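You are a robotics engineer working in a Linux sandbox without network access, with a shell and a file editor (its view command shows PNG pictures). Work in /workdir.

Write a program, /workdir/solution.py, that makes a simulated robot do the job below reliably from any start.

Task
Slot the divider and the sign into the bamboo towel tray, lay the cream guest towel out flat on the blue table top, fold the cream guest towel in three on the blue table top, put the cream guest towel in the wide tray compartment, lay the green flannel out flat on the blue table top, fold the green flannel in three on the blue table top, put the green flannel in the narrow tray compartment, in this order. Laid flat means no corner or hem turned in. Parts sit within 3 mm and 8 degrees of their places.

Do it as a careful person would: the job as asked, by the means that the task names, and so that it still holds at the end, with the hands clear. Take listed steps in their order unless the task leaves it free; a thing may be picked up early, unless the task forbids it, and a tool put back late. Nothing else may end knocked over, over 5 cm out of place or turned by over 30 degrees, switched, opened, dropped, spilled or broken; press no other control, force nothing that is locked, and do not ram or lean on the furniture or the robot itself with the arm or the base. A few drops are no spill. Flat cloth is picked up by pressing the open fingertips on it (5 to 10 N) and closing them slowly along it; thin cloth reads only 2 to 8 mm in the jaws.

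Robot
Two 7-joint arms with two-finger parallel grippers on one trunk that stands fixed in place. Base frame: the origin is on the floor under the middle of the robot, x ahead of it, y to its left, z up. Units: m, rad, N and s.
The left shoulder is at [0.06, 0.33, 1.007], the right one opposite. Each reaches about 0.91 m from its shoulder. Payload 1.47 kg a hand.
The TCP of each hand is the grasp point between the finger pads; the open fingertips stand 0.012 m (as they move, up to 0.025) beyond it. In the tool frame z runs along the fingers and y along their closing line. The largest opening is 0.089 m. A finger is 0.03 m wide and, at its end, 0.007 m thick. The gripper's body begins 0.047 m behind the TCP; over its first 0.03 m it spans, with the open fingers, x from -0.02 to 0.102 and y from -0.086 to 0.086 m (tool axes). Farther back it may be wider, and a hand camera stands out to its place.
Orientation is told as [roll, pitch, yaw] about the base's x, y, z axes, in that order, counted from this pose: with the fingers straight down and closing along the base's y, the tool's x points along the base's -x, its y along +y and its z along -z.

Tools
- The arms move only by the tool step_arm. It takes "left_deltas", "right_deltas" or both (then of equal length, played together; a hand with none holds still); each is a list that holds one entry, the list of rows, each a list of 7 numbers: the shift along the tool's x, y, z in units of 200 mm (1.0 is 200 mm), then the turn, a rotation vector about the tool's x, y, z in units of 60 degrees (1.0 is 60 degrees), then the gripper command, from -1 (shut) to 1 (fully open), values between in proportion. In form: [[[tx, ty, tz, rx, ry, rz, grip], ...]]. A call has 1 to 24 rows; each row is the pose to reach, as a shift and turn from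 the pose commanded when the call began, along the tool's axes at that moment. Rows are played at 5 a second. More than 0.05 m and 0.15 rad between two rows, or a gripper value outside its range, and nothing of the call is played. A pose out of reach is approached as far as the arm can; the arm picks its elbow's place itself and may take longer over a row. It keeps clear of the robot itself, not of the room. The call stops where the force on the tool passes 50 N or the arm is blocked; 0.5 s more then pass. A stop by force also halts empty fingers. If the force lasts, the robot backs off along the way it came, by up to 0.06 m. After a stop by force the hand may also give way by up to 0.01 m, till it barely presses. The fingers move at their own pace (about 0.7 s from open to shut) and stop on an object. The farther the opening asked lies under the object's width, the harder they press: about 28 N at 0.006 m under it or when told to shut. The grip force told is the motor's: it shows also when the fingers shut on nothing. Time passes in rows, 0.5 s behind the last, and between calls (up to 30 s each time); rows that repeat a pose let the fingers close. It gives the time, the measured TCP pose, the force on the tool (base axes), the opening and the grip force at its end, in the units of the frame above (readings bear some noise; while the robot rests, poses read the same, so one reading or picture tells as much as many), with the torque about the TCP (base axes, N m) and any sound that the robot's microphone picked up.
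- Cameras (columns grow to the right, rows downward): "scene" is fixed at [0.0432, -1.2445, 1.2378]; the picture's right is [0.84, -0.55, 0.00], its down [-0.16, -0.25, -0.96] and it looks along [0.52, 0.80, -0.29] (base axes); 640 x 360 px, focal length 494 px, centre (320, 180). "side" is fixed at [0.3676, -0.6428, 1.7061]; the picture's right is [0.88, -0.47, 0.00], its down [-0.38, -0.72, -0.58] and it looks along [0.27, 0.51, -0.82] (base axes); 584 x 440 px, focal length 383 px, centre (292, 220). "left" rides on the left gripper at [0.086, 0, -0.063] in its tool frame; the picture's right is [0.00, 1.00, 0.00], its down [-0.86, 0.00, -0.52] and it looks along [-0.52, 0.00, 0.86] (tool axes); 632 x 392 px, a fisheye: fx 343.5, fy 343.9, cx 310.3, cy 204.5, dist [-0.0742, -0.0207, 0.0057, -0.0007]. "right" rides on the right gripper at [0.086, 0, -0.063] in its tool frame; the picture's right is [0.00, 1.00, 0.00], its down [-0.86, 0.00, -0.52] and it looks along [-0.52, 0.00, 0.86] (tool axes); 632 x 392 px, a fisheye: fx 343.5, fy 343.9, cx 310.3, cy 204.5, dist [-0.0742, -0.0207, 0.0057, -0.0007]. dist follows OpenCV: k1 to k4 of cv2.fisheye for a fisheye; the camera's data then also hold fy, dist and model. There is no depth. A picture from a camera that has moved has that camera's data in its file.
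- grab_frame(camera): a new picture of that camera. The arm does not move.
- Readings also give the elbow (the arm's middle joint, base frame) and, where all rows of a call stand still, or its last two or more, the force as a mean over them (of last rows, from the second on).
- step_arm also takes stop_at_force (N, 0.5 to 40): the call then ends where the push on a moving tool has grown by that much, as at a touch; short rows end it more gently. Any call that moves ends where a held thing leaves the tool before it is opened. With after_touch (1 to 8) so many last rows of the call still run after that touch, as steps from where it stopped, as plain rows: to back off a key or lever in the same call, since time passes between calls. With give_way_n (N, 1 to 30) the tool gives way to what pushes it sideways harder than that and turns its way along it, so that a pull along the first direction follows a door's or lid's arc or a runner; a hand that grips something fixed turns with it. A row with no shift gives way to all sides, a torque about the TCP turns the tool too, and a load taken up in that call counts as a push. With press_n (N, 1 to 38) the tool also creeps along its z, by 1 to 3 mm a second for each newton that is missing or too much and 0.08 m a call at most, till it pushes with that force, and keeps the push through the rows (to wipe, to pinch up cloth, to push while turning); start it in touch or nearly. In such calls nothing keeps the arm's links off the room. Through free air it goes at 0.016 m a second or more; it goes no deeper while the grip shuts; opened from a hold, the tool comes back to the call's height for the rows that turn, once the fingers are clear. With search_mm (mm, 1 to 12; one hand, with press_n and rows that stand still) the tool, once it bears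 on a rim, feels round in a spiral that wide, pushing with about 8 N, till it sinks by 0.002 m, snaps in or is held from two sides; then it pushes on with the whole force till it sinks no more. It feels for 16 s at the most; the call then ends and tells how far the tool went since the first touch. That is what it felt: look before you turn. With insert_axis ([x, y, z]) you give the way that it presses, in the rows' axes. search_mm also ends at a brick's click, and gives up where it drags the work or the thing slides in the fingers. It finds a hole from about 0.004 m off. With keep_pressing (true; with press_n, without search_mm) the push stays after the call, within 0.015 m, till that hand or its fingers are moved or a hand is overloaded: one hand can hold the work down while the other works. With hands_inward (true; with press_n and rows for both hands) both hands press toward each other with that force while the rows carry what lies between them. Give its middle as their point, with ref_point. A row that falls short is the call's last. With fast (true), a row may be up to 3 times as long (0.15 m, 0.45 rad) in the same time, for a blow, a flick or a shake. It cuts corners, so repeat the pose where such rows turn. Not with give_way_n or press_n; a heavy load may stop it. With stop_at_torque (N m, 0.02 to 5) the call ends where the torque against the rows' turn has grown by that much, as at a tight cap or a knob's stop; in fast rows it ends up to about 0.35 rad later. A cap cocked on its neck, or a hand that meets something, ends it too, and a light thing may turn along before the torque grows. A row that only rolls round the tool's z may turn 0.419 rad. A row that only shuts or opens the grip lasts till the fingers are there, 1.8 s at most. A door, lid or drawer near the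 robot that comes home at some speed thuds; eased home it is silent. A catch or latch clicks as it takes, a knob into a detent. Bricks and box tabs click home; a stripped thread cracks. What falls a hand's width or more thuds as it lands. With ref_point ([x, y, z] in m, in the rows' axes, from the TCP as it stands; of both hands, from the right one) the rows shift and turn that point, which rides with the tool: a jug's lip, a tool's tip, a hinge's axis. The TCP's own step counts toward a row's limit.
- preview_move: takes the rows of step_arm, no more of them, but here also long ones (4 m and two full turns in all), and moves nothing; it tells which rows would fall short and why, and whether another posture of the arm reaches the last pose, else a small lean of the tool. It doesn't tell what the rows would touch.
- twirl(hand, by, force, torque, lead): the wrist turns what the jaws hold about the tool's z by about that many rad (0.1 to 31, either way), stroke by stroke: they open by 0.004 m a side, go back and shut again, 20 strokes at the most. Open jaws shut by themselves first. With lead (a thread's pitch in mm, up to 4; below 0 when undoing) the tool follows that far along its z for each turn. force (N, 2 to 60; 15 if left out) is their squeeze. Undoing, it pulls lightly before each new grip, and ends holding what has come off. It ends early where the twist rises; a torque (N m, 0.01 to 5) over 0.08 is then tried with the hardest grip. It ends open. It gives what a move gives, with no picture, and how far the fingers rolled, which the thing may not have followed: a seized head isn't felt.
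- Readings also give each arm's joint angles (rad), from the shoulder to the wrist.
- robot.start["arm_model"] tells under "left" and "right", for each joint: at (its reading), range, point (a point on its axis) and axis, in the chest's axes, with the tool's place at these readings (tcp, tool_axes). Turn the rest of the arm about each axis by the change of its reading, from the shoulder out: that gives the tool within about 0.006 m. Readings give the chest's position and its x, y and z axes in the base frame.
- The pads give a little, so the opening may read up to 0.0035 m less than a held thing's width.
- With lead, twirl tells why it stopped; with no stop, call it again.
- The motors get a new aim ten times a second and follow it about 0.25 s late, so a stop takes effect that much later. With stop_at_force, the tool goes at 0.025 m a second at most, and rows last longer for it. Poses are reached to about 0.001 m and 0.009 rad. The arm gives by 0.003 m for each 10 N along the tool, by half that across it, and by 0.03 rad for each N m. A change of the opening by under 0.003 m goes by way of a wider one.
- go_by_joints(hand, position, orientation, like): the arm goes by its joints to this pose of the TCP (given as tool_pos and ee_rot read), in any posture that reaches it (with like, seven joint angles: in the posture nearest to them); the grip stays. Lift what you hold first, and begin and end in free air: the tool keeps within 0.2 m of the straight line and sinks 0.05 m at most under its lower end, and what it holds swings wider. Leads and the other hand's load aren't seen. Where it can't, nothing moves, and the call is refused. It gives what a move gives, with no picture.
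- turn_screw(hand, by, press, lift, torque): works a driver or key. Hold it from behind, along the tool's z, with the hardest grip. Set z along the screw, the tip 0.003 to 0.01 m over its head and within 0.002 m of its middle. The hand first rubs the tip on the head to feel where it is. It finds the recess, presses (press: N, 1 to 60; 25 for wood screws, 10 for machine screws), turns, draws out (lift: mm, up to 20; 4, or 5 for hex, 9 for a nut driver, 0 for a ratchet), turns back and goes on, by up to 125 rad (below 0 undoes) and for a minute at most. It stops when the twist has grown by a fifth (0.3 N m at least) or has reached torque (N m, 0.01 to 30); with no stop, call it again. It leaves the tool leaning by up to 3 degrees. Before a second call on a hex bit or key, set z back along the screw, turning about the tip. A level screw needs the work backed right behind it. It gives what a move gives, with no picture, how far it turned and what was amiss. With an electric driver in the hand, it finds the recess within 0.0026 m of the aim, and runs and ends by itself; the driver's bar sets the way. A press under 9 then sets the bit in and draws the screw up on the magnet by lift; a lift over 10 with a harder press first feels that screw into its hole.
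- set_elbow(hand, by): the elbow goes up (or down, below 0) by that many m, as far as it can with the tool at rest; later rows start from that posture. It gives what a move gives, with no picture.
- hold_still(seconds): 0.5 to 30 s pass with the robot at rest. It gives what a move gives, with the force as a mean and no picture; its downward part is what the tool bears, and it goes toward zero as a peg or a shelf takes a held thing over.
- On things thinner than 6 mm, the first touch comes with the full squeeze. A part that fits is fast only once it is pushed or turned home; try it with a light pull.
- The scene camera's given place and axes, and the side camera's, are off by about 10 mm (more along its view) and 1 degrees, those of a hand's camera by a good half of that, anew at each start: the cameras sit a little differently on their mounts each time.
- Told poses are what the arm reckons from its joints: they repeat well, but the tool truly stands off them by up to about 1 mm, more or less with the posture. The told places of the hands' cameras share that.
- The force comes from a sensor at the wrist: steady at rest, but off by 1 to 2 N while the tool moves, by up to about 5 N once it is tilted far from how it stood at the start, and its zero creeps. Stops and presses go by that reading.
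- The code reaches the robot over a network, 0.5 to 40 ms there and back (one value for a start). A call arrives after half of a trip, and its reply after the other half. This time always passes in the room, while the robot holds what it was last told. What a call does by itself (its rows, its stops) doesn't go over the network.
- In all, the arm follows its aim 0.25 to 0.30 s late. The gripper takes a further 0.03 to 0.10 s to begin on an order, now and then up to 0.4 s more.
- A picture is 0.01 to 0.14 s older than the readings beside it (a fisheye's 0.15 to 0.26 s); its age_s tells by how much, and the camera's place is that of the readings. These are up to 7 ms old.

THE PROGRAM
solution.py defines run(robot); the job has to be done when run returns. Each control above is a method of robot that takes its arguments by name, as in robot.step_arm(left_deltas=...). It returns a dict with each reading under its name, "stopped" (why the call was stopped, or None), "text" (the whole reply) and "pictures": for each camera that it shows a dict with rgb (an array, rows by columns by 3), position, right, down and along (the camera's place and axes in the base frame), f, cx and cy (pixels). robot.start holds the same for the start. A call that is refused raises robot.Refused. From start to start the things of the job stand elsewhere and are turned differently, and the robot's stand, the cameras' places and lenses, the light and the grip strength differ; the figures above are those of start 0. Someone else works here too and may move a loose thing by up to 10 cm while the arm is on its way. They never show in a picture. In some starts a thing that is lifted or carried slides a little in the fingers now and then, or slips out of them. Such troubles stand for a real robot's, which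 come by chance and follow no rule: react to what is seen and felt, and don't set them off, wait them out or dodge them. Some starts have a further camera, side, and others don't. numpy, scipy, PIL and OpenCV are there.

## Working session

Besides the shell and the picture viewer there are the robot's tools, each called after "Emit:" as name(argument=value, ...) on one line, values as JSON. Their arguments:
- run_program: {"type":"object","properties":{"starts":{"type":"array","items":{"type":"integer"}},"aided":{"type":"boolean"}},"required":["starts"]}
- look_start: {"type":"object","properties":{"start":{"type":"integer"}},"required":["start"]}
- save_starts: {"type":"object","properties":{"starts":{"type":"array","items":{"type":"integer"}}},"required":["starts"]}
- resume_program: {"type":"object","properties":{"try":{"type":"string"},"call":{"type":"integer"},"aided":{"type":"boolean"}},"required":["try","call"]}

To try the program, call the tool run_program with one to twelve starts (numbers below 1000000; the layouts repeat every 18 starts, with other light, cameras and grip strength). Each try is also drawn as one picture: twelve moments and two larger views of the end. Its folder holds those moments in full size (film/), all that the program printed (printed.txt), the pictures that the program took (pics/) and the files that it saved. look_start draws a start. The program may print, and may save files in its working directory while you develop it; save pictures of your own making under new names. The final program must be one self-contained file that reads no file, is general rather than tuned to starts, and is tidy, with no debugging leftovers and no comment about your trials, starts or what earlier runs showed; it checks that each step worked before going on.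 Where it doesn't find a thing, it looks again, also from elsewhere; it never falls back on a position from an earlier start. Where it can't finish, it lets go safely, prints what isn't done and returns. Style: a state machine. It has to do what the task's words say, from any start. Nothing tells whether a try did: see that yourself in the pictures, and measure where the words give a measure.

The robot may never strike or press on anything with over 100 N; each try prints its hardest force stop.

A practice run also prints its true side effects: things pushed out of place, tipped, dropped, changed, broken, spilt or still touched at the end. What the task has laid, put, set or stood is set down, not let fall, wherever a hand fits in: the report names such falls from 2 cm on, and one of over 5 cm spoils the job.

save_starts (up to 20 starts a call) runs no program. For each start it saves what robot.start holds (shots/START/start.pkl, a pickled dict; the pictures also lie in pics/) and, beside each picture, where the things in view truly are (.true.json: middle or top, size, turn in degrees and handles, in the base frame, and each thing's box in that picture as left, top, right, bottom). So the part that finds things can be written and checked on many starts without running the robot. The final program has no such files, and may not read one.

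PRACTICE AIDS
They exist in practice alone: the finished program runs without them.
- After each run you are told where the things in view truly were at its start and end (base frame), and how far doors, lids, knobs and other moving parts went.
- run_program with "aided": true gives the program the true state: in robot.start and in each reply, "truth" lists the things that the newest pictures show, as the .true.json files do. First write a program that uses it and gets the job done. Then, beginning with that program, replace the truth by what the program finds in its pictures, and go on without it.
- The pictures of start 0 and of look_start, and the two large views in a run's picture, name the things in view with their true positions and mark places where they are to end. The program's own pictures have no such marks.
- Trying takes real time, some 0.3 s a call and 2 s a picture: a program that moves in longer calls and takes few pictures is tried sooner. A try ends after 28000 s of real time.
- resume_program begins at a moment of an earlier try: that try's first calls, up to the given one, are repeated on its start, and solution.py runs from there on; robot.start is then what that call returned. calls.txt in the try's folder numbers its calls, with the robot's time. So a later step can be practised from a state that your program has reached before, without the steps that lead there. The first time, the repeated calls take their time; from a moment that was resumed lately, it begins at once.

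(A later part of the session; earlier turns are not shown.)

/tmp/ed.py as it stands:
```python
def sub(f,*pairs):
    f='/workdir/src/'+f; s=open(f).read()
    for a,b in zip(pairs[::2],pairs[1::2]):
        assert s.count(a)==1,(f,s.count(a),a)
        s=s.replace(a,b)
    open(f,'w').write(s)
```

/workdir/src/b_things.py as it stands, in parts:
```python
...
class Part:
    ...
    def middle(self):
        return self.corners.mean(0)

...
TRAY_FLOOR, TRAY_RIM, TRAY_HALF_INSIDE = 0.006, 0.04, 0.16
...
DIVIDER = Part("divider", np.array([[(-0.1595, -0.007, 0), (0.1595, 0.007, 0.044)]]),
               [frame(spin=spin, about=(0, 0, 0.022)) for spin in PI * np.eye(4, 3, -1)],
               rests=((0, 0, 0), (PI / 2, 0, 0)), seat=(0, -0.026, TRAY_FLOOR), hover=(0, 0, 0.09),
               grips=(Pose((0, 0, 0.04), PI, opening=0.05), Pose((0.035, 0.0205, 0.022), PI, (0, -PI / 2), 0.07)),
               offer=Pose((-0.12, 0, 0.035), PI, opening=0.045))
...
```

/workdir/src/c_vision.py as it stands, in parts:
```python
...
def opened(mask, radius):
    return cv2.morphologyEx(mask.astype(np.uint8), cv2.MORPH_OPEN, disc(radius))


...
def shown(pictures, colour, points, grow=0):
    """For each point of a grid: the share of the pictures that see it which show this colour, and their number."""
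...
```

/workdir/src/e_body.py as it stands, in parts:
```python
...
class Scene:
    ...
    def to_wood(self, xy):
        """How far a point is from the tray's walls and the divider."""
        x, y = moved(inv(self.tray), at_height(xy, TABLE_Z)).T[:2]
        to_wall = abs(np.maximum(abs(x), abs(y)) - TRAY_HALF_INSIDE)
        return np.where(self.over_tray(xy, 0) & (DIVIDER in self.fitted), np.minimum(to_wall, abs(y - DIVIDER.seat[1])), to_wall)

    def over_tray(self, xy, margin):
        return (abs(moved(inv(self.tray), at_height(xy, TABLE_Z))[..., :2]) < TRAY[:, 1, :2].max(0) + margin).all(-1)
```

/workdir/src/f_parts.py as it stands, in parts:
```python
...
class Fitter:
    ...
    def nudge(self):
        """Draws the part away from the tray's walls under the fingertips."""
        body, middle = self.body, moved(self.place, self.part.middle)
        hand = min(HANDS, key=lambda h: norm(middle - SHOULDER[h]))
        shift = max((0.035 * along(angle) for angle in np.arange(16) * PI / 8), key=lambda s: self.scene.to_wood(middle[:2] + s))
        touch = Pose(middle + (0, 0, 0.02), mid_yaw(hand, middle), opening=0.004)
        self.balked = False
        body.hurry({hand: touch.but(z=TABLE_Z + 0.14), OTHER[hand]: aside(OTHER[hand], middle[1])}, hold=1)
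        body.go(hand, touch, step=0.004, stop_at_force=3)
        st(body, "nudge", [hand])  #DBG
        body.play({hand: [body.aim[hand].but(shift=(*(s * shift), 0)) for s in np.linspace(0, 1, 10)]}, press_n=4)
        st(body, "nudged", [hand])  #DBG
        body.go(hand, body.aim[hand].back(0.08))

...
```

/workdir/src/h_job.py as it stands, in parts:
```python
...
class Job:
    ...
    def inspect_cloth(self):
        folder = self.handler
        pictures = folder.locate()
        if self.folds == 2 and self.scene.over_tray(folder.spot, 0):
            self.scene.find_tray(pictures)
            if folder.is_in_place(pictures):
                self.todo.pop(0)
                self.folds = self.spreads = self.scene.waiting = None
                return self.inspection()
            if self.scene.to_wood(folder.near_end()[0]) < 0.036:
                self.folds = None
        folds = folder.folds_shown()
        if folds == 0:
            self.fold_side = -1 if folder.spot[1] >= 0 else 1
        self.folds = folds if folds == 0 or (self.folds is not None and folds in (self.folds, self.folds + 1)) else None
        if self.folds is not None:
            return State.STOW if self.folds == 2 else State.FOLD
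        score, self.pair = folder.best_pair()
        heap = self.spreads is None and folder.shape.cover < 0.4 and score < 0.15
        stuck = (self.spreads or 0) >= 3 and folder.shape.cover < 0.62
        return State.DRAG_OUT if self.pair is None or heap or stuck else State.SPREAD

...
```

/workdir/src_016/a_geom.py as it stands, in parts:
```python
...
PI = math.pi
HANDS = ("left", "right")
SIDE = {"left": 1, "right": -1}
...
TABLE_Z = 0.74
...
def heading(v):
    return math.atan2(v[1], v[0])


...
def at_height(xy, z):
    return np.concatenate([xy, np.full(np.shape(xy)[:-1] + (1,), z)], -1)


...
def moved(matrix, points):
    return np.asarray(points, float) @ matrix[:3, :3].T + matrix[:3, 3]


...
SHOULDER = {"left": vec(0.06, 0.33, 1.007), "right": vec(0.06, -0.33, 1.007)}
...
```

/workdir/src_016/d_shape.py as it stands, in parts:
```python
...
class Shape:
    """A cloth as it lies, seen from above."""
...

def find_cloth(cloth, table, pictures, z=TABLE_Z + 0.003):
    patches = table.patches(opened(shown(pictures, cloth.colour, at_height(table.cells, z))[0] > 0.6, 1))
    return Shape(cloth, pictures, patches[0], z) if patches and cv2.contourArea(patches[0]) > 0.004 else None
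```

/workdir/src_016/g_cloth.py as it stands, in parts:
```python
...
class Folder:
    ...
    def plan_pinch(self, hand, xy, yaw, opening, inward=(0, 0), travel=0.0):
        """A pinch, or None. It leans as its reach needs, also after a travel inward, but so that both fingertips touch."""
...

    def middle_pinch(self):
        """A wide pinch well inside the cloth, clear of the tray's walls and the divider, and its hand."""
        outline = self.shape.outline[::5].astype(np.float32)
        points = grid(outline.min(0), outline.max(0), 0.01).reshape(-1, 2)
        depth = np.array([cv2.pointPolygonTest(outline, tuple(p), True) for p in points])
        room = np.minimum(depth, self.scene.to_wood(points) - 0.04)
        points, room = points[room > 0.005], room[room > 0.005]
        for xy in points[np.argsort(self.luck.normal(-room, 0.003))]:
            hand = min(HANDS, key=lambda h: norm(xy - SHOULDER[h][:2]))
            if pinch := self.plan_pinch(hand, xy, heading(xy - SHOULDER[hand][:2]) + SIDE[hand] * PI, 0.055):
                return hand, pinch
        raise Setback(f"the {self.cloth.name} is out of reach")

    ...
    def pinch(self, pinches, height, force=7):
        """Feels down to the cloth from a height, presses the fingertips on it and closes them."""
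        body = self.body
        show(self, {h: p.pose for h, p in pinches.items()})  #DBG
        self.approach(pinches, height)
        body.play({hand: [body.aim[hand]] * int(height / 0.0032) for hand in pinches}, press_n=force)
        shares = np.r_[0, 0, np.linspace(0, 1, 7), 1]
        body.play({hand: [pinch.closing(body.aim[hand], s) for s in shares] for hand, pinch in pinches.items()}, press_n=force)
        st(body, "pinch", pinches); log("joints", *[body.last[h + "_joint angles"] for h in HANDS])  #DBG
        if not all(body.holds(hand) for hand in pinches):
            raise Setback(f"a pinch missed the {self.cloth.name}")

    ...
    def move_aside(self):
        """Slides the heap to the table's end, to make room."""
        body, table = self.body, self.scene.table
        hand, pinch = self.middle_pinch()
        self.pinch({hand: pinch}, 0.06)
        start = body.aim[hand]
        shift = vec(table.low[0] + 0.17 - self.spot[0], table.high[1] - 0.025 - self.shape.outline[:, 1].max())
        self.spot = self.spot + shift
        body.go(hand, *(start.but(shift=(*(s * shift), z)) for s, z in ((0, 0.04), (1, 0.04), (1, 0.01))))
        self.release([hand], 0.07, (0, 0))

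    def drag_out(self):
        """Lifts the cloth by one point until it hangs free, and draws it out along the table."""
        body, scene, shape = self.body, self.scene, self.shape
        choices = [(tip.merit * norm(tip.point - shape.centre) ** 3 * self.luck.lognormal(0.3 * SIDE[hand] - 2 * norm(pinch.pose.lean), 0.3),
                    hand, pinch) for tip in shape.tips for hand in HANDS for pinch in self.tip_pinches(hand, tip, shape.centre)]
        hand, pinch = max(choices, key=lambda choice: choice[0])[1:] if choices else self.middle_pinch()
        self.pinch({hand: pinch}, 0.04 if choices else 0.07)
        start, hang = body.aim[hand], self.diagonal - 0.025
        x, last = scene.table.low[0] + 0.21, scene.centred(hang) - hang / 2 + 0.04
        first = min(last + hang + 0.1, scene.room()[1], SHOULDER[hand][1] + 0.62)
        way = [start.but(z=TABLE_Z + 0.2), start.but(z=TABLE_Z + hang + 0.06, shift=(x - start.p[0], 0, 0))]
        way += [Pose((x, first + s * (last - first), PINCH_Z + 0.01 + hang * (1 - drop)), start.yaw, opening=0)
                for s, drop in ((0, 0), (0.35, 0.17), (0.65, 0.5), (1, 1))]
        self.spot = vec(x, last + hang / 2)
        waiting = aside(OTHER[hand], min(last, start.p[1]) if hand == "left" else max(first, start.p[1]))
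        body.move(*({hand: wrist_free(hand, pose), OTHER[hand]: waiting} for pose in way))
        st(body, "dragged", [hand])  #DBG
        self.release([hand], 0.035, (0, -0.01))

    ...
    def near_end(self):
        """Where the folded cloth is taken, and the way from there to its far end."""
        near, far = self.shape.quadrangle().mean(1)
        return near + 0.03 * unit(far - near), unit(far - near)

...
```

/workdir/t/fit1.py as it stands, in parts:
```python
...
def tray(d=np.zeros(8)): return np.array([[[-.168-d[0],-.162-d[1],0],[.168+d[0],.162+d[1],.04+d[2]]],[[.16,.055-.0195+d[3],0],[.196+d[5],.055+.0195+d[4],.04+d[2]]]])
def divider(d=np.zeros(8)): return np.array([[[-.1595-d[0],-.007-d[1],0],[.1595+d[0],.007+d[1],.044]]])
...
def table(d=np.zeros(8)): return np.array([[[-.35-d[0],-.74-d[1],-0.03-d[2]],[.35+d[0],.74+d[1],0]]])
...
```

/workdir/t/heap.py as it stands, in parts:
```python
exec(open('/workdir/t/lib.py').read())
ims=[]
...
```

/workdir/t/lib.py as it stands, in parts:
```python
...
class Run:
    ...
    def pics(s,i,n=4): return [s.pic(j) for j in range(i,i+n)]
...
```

View /workdir/pics/m.png

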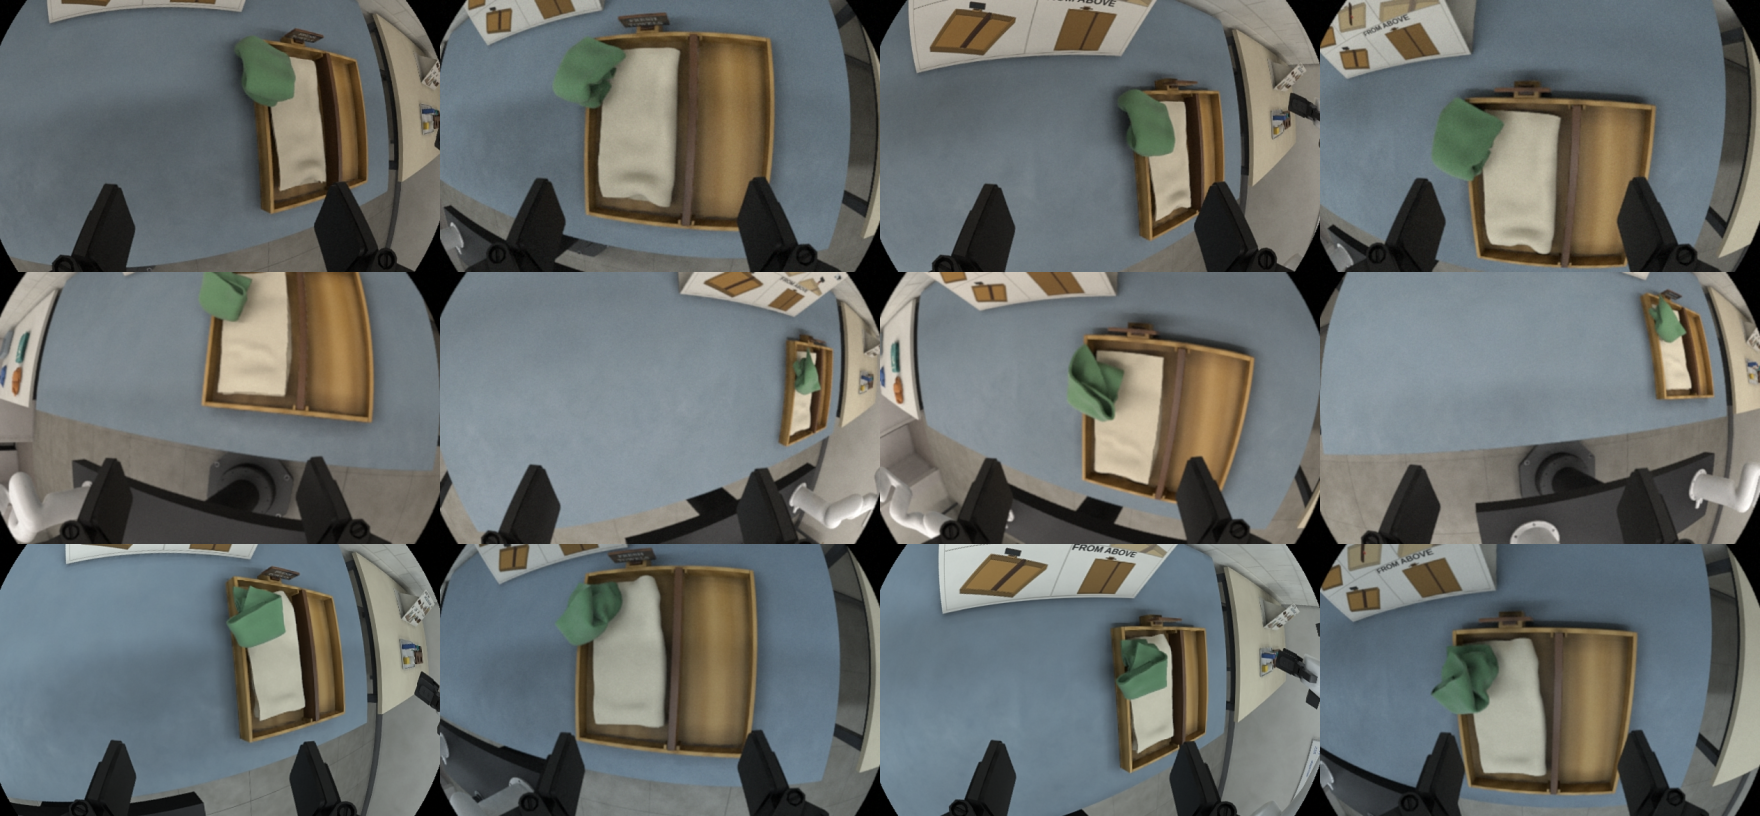

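```bash
cd /workdir && cp -r src src_017 && grep -n -B6 -A12 "out of reach" runs/017_start60/log.txt | grep -v drift | cut -c1-330 | head -40; cat t/ed.py; cat t/mock.py | head -60
```

```text
138-[  441] posture [-1.381, 1.04, 2.306, 2.231, -0.826, 1.428, 1.127] [-2.11, 0.635, 2.632, 2.302, -0.267, 1.103, 0.644]
139-[  442] OBS 1 0.2702 [0.3749, -0.01] [0.29, 0.803, [[0.426, -0.021, 0.744], [0.391, -0.108, 0.744], [0.322, -0.093, 0.747], [0.463, 0.048, 0.752]]]
140-[  478] pinch t=258.9  ['r', [0.3661, -0.0176, 0.7835], [1.3, -0.4, 6.3], 0.01] 
141-[  478] joints [-1.663, 1.192, 2.257, 2.192, -0.843, 1.836, 0.766] [-1.721, -0.274, 2.534, 2.36, 0.278, 0.572, -0.202]
142:[  489] ! t=261.0  ['r', [0.3708, 0.2476, 0.8204], [0.3, -0.5, -0.3], 0.0096] {'right hand out of reach, approached as far as the arm can': 'row 8 (row 8: the arm would meet the other arm; short by 0.023 m and 0.0 rad)'}
143-[  489]   q [[-1.733, -0.864, 2.639, 1.292, 0.424, 1.096, 0.065]] [[[0.3712, 0.2724, 0.7935], -2.342, [0.0036, -0.0035]]]
144:[  489] SETBACK a pose was out of reach
145-[  489] STATE RECOVER cream guest towel t=261.0
146:[  518] ! t=266.8  ['l', [0.3997, 0.3615, 1.0398], [0.0, -0.4, 0.0], 0.0888] ['r', [0.3705, 0.2476, 0.8202], [0.7, -0.3, 0.0], 0.0348] {'right hand out of reach, approached as far as the arm can': 'row 2 (row 2: the arm would meet the other arm; short by 0.039 m and 0.0 rad)'}
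147-[  518]   q [[-1.663, 1.192, 2.257, 2.192, -0.843, 1.836, 0.764], [-1.712, -0.869, 2.608, 1.295, 0.452, 1.096, 0.051]] [[[0.3996, 0.3616, 1.0398], 3.14, [0.002, -0.0]], [[0.3709, 0.2484, 0.9], -2.346, [0.0, -0.0028]]]
148-[  518] posture [-1.663, 1.192, 2.257, 2.192, -0.843, 1.836, 0.764] [-1.712, -0.869, 2.608, 1.295, 0.452, 1.096, 0.051]
149-[  518] unwind [[-1.663, 1.192, 2.257, 2.192, -0.843, 1.836, 0.764], [-1.712, -0.869, 2.608, 1.295, 0.452, 1.096, 0.051]]
150-[  528] STATE MAKE_ROOM cream guest towel t=272.6
155-[  538] posture [-1.99, 1.229, 2.258, 2.143, -0.778, 1.6, 0.415] [-1.391, -0.113, 2.248, 1.73, 0.056, 1.026, 0.855]
156-[  538] unwind [[-1.391, -0.113, 2.248, 1.73, 0.056, 1.026, 0.855]]
157-[  544] OBS 2 0.2664 [0.3881, 0.2365] [0.28, 0.8, [[0.429, 0.155, 0.743], [0.383, 0.14, 0.777], [0.33, 0.177, 0.745], [0.462, 0.237, 0.765]]]
158-[  544] STATE INSPECT_CLOTH cream guest towel t=279.8
def sub(f,*pairs):
    f='/workdir/src/'+f; s=open(f).read()
    for a,b in zip(pairs[::2],pairs[1::2]):
        assert s.count(a)==1,(f,s.count(a),a)
        s=s.replace(a,b)
    open(f,'w').write(s)
import sys; sys.path.insert(0,'/workdir'); sys.path.insert(0,'/workdir/t')
import os; os.makedirs('/tmp/mock',exist_ok=True); os.chdir('/tmp/mock')
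import solution as S, numpy as np, cv2, json, pickle
from solution import *
S.log=lambda *a:None
class Refused(Exception): pass
class Mock:
    Refused=Refused
    def __init__(s, xt, yt):
        s.M={h:REST[h].matrix for h in HANDS}; s.o={h:0.089 for h in HANDS}; s.t=0; s.yaw={h:REST[h].yaw for h in HANDS}
        s.xt,s.yt=xt,yt; s.polys={}
        s.start=s.reply()
    def reply(s, stopped=None):
        r=dict(time=s.t, stopped=stopped)
        for h in HANDS:
            M=s.M[h]; r[h+'_tool_pos']=M[:3,3].tolist(); r[h+'_ee_rot']=Rotation.from_matrix(M[:3,:3]@attitude(0,0,0)).as_euler('xyz').tolist()
            r[h+'_opening']=max(s.o[h],0.005); r[h+'_wrist_force']=[0,0,0]
            span=norm(s.M['left'][:3,3]-s.M['right'][:3,3]); r[h+'_mean force']=[0,-SIDE[h]*max(0,span-s.taut)*100 if hasattr(s,'taut') else 0,0]
            q7=SIDE[h]*(s.yaw[h]-mid_yaw(h,M[:3,3])); r[h+'_joint angles']=[-1.6,.9,2,2,-.7,1.5,q7]
        return r
    def step_arm(s, left_deltas=None, right_deltas=None, **o):
        k=3 if o.get('fast') else 1
        for h,d in (('left',left_deltas),('right',right_deltas)):
            if d is None: continue
            rows=np.array(d[0]); assert 1<=len(rows)<=24
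            prev=M0=s.M[h]
            for row in rows:
                M=M0@frame(row[:3]*.2,row[3:6]*PI/3); c=inv(prev)@M
                if norm(c[:3,3])>0.05*k or norm(Rotation.from_matrix(c[:3,:3]).as_rotvec())>0.15*k: raise Refused('row too long %s %s'%(norm(c[:3,3]),norm(Rotation.from_matrix(c[:3,:3]).as_rotvec())))
                p=Pose.of(M,s.yaw[h],0); s.yaw[h]=p.yaw
                if overreach(h,p)>0.005: print('   !! overreach',h,p.p.round(3),round(overreach(h,p),3))
                if abs(p.yaw-mid_yaw(h,p.p))>2.95: print('   !! wrist',h,p.p.round(3),round(p.yaw-mid_yaw(h,p.p),2))
                prev=M
            if 'press_n' in o: M[2,3]=0.769
            s.M[h]=M; s.o[h]=(row[6]+1)/2*.089
        s.t+=0.2*len(rows)+.5
        return s.reply()
    def grab_frame(s,camera):
        if camera not in HANDS: return {}
        M=s.M[camera]; R=M[:3,:3]
        d=dict(position=moved(M,CAMERA_PLACE),right=R@(0,1,0),down=R@unit(vec(-.86,0,-.52)),along=R@unit(vec(-.52,0,.86)),f=343.5,fy=343.9,cx=310.3,cy=204.5,dist=[-0.0742,-0.0207,0.0057,-0.0007],model='fisheye')
        im=np.zeros((392,632,3),np.uint8); im[:]=(105,120,135); d['rgb']=im
        p=Picture(d,Camera())
        for c,poly in s.polys.items():
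            poly=np.array(poly); e=np.linspace(poly,np.roll(poly,-1,0),20,axis=1).reshape(-1,2)
            cv2.fillPoly(im,[(16*p.project(at_height(e,.743))).astype(np.int32)],dict(cream=(175,170,160),green=(85,115,90))[c],16,4)
        return dict(pictures={camera:d})
def make(xt,yt):
    r=Mock(xt,yt); j=Job(r); t=Table.__new__(Table); t.middle=vec(xt,yt); t.low=t.middle-(.358,.748); t.high=t.middle+(.358,.748); t.cells=grid(t.low,t.high,t.CELL); t.leaflet=on_table(xt+.137,yt,0)
    j.scene.table=t; j.scene.tray=on_table(xt-.11,yt-.375,0); j.scene.find_tray=lambda p:None; j.scene.tray_in=lambda p:None
    return r,j
def rect(c,d,w,a=0): return [c+x*d/2*along(a)+y*w/2*left_of(along(a)) for x,y in((-1,-1),(1,-1),(1,1),(-1,1))]
if __name__=='__main__':
  for xt,yt in [(.72,-.2),(.77,-.05),(.67,.15),(.57,-.35),(.62,0)]:
    print('=====',xt,yt)
    r,j=make(xt,yt); m=vec(xt,yt)
    r.polys=dict(cream=rect(m+(.02,.43),.15,.2,.3),green=rect(m+(-.2,.6),.15,.15,.5))
    pics=j.scene.look_all_over()
    for c in (TOWEL,FLANNEL):
        f=Folder(j.scene,c,pics); r.taut=c.length-.04
```

```bash
cd /workdir && cat > /tmp/e.py <<'E'
exec(open('/workdir/t/ed.py').read())
sub('g_cloth.py',
'''    def middle_pinch(self):
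        """A wide pinch well inside the cloth, clear of the tray's walls and the divider, and its hand."""
''','''    def middle_pinch(self, hands=HANDS):
        """A wide pinch well inside the cloth, and its hand. Near a wall of the tray, the jaws close along that wall."""
''',
'''        room = np.minimum(depth, self.scene.to_wood(points) - 0.04)
        points, room = points[room > 0.005], room[room > 0.005]
        for xy in points[np.argsort(self.luck.normal(-room, 0.003))]:
            hand = min(HANDS, key=lambda h: norm(xy - SHOULDER[h][:2]))
            if pinch := self.plan_pinch(hand, xy, heading(xy - SHOULDER[hand][:2]) + SIDE[hand] * PI, 0.055):
                return hand, pinch
''','''        room = np.minimum(depth, self.scene.to_wood(points).max(-1) - 0.04)
        points, room = points[room > 0.005], room[room > 0.005]
        for xy in points[np.argsort(self.luck.normal(-room, 0.003))]:
            hand, to_wood = min(hands, key=lambda h: norm(xy - SHOULDER[h][:2])), self.scene.to_wood(xy)
            yaw = heading(xy - SHOULDER[hand][:2]) + SIDE[hand] * PI
            if to_wood.min() < 0.05:
                yaw = heading(self.scene.tray[:2, 0]) + SIDE[hand] * (PI / 2, PI)[to_wood.argmax()]
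            if pinch := self.plan_pinch(hand, xy, yaw, 0.055):
                return hand, pinch
''',
'int(height / 0.0032)','int(height / 0.003 + 3)',
'''        hand, pinch = self.middle_pinch()
        self.pinch({hand: pinch}, 0.06)''','''        hand, pinch = self.middle_pinch(["left"])
        self.pinch({hand: pinch}, 0.06)''',
'0.04 if choices else 0.07','0.04 if choices else 0.065')
sub('e_body.py',
'''        """How far a point is from the tray's walls and the divider."""
        x, y = moved(inv(self.tray), at_height(xy, TABLE_Z)).T[:2]
        to_wall = abs(np.maximum(abs(x), abs(y)) - TRAY_HALF_INSIDE)
        return np.where(self.over_tray(xy, 0) & (DIVIDER in self.fitted), np.minimum(to_wall, abs(y - DIVIDER.seat[1])), to_wall)
''','''        """How far a point is from the tray's end walls, and how far from its side walls and the divider."""
        local = moved(inv(self.tray), at_height(xy, TABLE_Z))[..., :2]
        outside = abs(local) - TRAY_HALF_INSIDE
        across = abs(outside)
        if DIVIDER in self.fitted:
            across[..., 1] = np.minimum(across[..., 1], abs(local[..., 1] - DIVIDER.seat[1]))
        return np.maximum(across, outside[..., ::-1])
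''')
sub('f_parts.py','self.scene.to_wood(middle[:2] + s))','self.scene.to_wood(middle[:2] + s).min())')
sub('h_job.py','to_wood(folder.near_end()[0]) <','to_wood(folder.near_end()[0]).min() <')
sub('d_shape.py','''def find_cloth(cloth, table, pictures, z=TABLE_Z + 0.003):
    patches = table.patches(opened(shown(pictures, cloth.colour, at_height(table.cells, z))[0] > 0.6, 1))
    return Shape(cloth, pictures, patches[0], z) if patches and cv2.contourArea(patches[0]) > 0.004 else None
''','''def find_cloth(cloth, table, pictures):
    """The cloth's Shape, or None. It lies on the table or heaped on the tray, whichever the pictures agree on more."""
    found = [(cv2.contourArea(patch) * trust, patch, z) for z, trust in ((TABLE_Z + 0.003, 1), (TABLE_Z + 0.05, 0.9))
             for patch in table.patches(opened(shown(pictures, cloth.colour, at_height(table.cells, z))[0] > 0.6, 1))]
    area, patch, z = max(found, key=lambda find: find[0], default=(0, None, None))
    return Shape(cloth, pictures, patch, z) if area > 0.004 else None
''')
E
python3 /tmp/e.py && ./mk.sh && cat > t/hz.py <<'E'
exec(open('/workdir/t/lib.py').read())
from multiprocessing import Pool
def one(name):
    R=Run(name); out=[]
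    for k,o in enumerate(R.k['obs']):
        P=R.pics(o['shot']-4); a=[]
        for z in (0.003,0.05):
            pt=R.table.patches(opened(shown(P,o['name'],at_height(R.table.cells,TABLE_Z+z))[0]>0.6,1)); a.append(cv2.contourArea(pt[0]) if pt else 0)
        c=pt[0].mean(0); over=(abs(moved(inv(R.tray),at_height(c,TABLE_Z))[:2])<0.2).all()
        out.append((round(a[1]/a[0],2),name,k+1,over))
    return out
names=[d.split('/')[-1] for d in glob.glob('/workdir/runs/015_*')][:6]+['017_start54','017_start60']
with Pool(4) as p: res=sum(p.map(one,names),[])
print(sorted([r for r in res if not r[3]])[-8:]); print(sorted([r for r in res if r[3]]))
E
nproc; time python3 t/hz.py
```

```text
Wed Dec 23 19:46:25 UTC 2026
2
[(0.75, '015_start31', 6, np.False_), (0.76, '015_start25', 10, np.False_), (0.77, '015_start35', 3, np.False_), (0.77, '015_start35', 11, np.False_), (0.77, '017_start54', 17, np.False_), (0.78, '017_start54', 18, np.False_), (0.79, '015_start31', 11, np.False_), (0.8, '017_start60', 11, np.False_)]
[(0.51, '017_start54', 43, np.True_), (0.59, '015_start25', 21, np.True_), (0.61, '015_start32', 20, np.True_), (0.62, '017_start54', 25, np.True_), (0.68, '015_start31', 19, np.True_), (0.7, '015_start32', 13, np.True_), (0.72, '015_start25', 15, np.True_), (0.73, '015_start27', 11, np.True_), (0.73, '015_start27', 19, np.True_), (0.75, '015_start35', 19, np.True_), (0.75, '017_start60', 18, np.True_), (0.76, '015_start31', 12, np.True_), (0.8, '015_start35', 26, np.True_), (0.92, '017_start60', 36, np.True_), (1.0, '017_start60', 10, np.True_), (1.02, '017_start54', 32, np.True_), (1.11, '017_start54', 14, np.True_), (1.7, '017_start60', 24, np.True_)]
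real	0m16.001s
user	0m26.363s
sys	0m3.355s
```

```bash
cd /workdir && cat > /tmp/e.py <<'E'
exec(open('/workdir/t/ed.py').read())
sub('d_shape.py','[(cv2.contourArea(patch) * trust, patch, z) for z, trust in ((TABLE_Z + 0.003, 1), (TABLE_Z + 0.05, 0.9))','[(cv2.contourArea(patch), patch, z) for z in (TABLE_Z + 0.003, TABLE_Z + 0.05)')
E
python3 /tmp/e.py && ./mk.sh && timeout 300 python3 t/mock.py 2>&1 | tail -30; cat t/brief.py
```

```text
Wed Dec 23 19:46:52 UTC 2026
-- fold 11.0 s
2
-- stow 24.8 s
-- move_aside 12.4 s
-- drag_out 15.4 s
-- spread 25.8 s
[0.407 0.   ] 0
-- fold 11.0 s
1
-- fold 11.0 s
2
-- stow 25.8 s
===== 0.62 0
-- drag_out 18.3 s
-- spread 26.2 s
[0.457 0.041] 0
-- fold 11.2 s
1
-- fold 11.2 s
2
-- stow 21.7 s
-- move_aside 13.0 s
-- drag_out 17.9 s
-- spread 26.2 s
[0.457 0.   ] 0
-- fold 11.0 s
1
-- fold 11.0 s
2
-- stow 22.5 s
import sys,re,glob
run=sys.argv[1]
for d in ([f'/workdir/runs/{run}_start{s}' for s in sys.argv[2:]] or sorted(glob.glob(f'/workdir/runs/{run}_start*'))):
    out=[]; obs=''; un=0; pecks=0
    for l in open(d+'/log.txt'):
        l=l[8:].strip(); w=l.split()
        if w[0]=='OBS': obs='%s:%.2f'%(w[1],float(w[2]))+('/'+w[5].strip('[,') if len(w)>6 else '')
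        elif w[0]=='STATE':
            k={'DRAG_OUT':'D','SPREAD':'S','FOLD':'F','STOW':'W','SLOT_IN':'slot','BRING':'bring','STAND_UP':'stand','NUDGE':'nudge','MAKE_ROOM':'room','CHECK_ALL':'chk'}.get(w[1])
            if k: out.append(k+('(%s)'%obs.replace('0.','.') if len(k)==1 else ''))
        elif w[0]=='SETBACK': out.append('!'+l[8:].replace('stopped in ','')[:32]+'!')
        elif w[0]=='miss': out.append('m%d'%round(1000*float(w[1])))
        elif w[0]=='taut': out.append('t%d'%round(100*float(w[2])))
        elif w[0]=='stowed': out.append('in%.2f,%s |'%(float(w[1]),w[2]))
        elif w[0]=='unwind': un+=1
        elif w[0]=='peck': pecks+=1
        elif w[0]=='!' and 'out of reach' in l: out.append('OOR')
    print(d.split('/')[-1],'unw',un,'pecks',pecks,' '.join(out))
```

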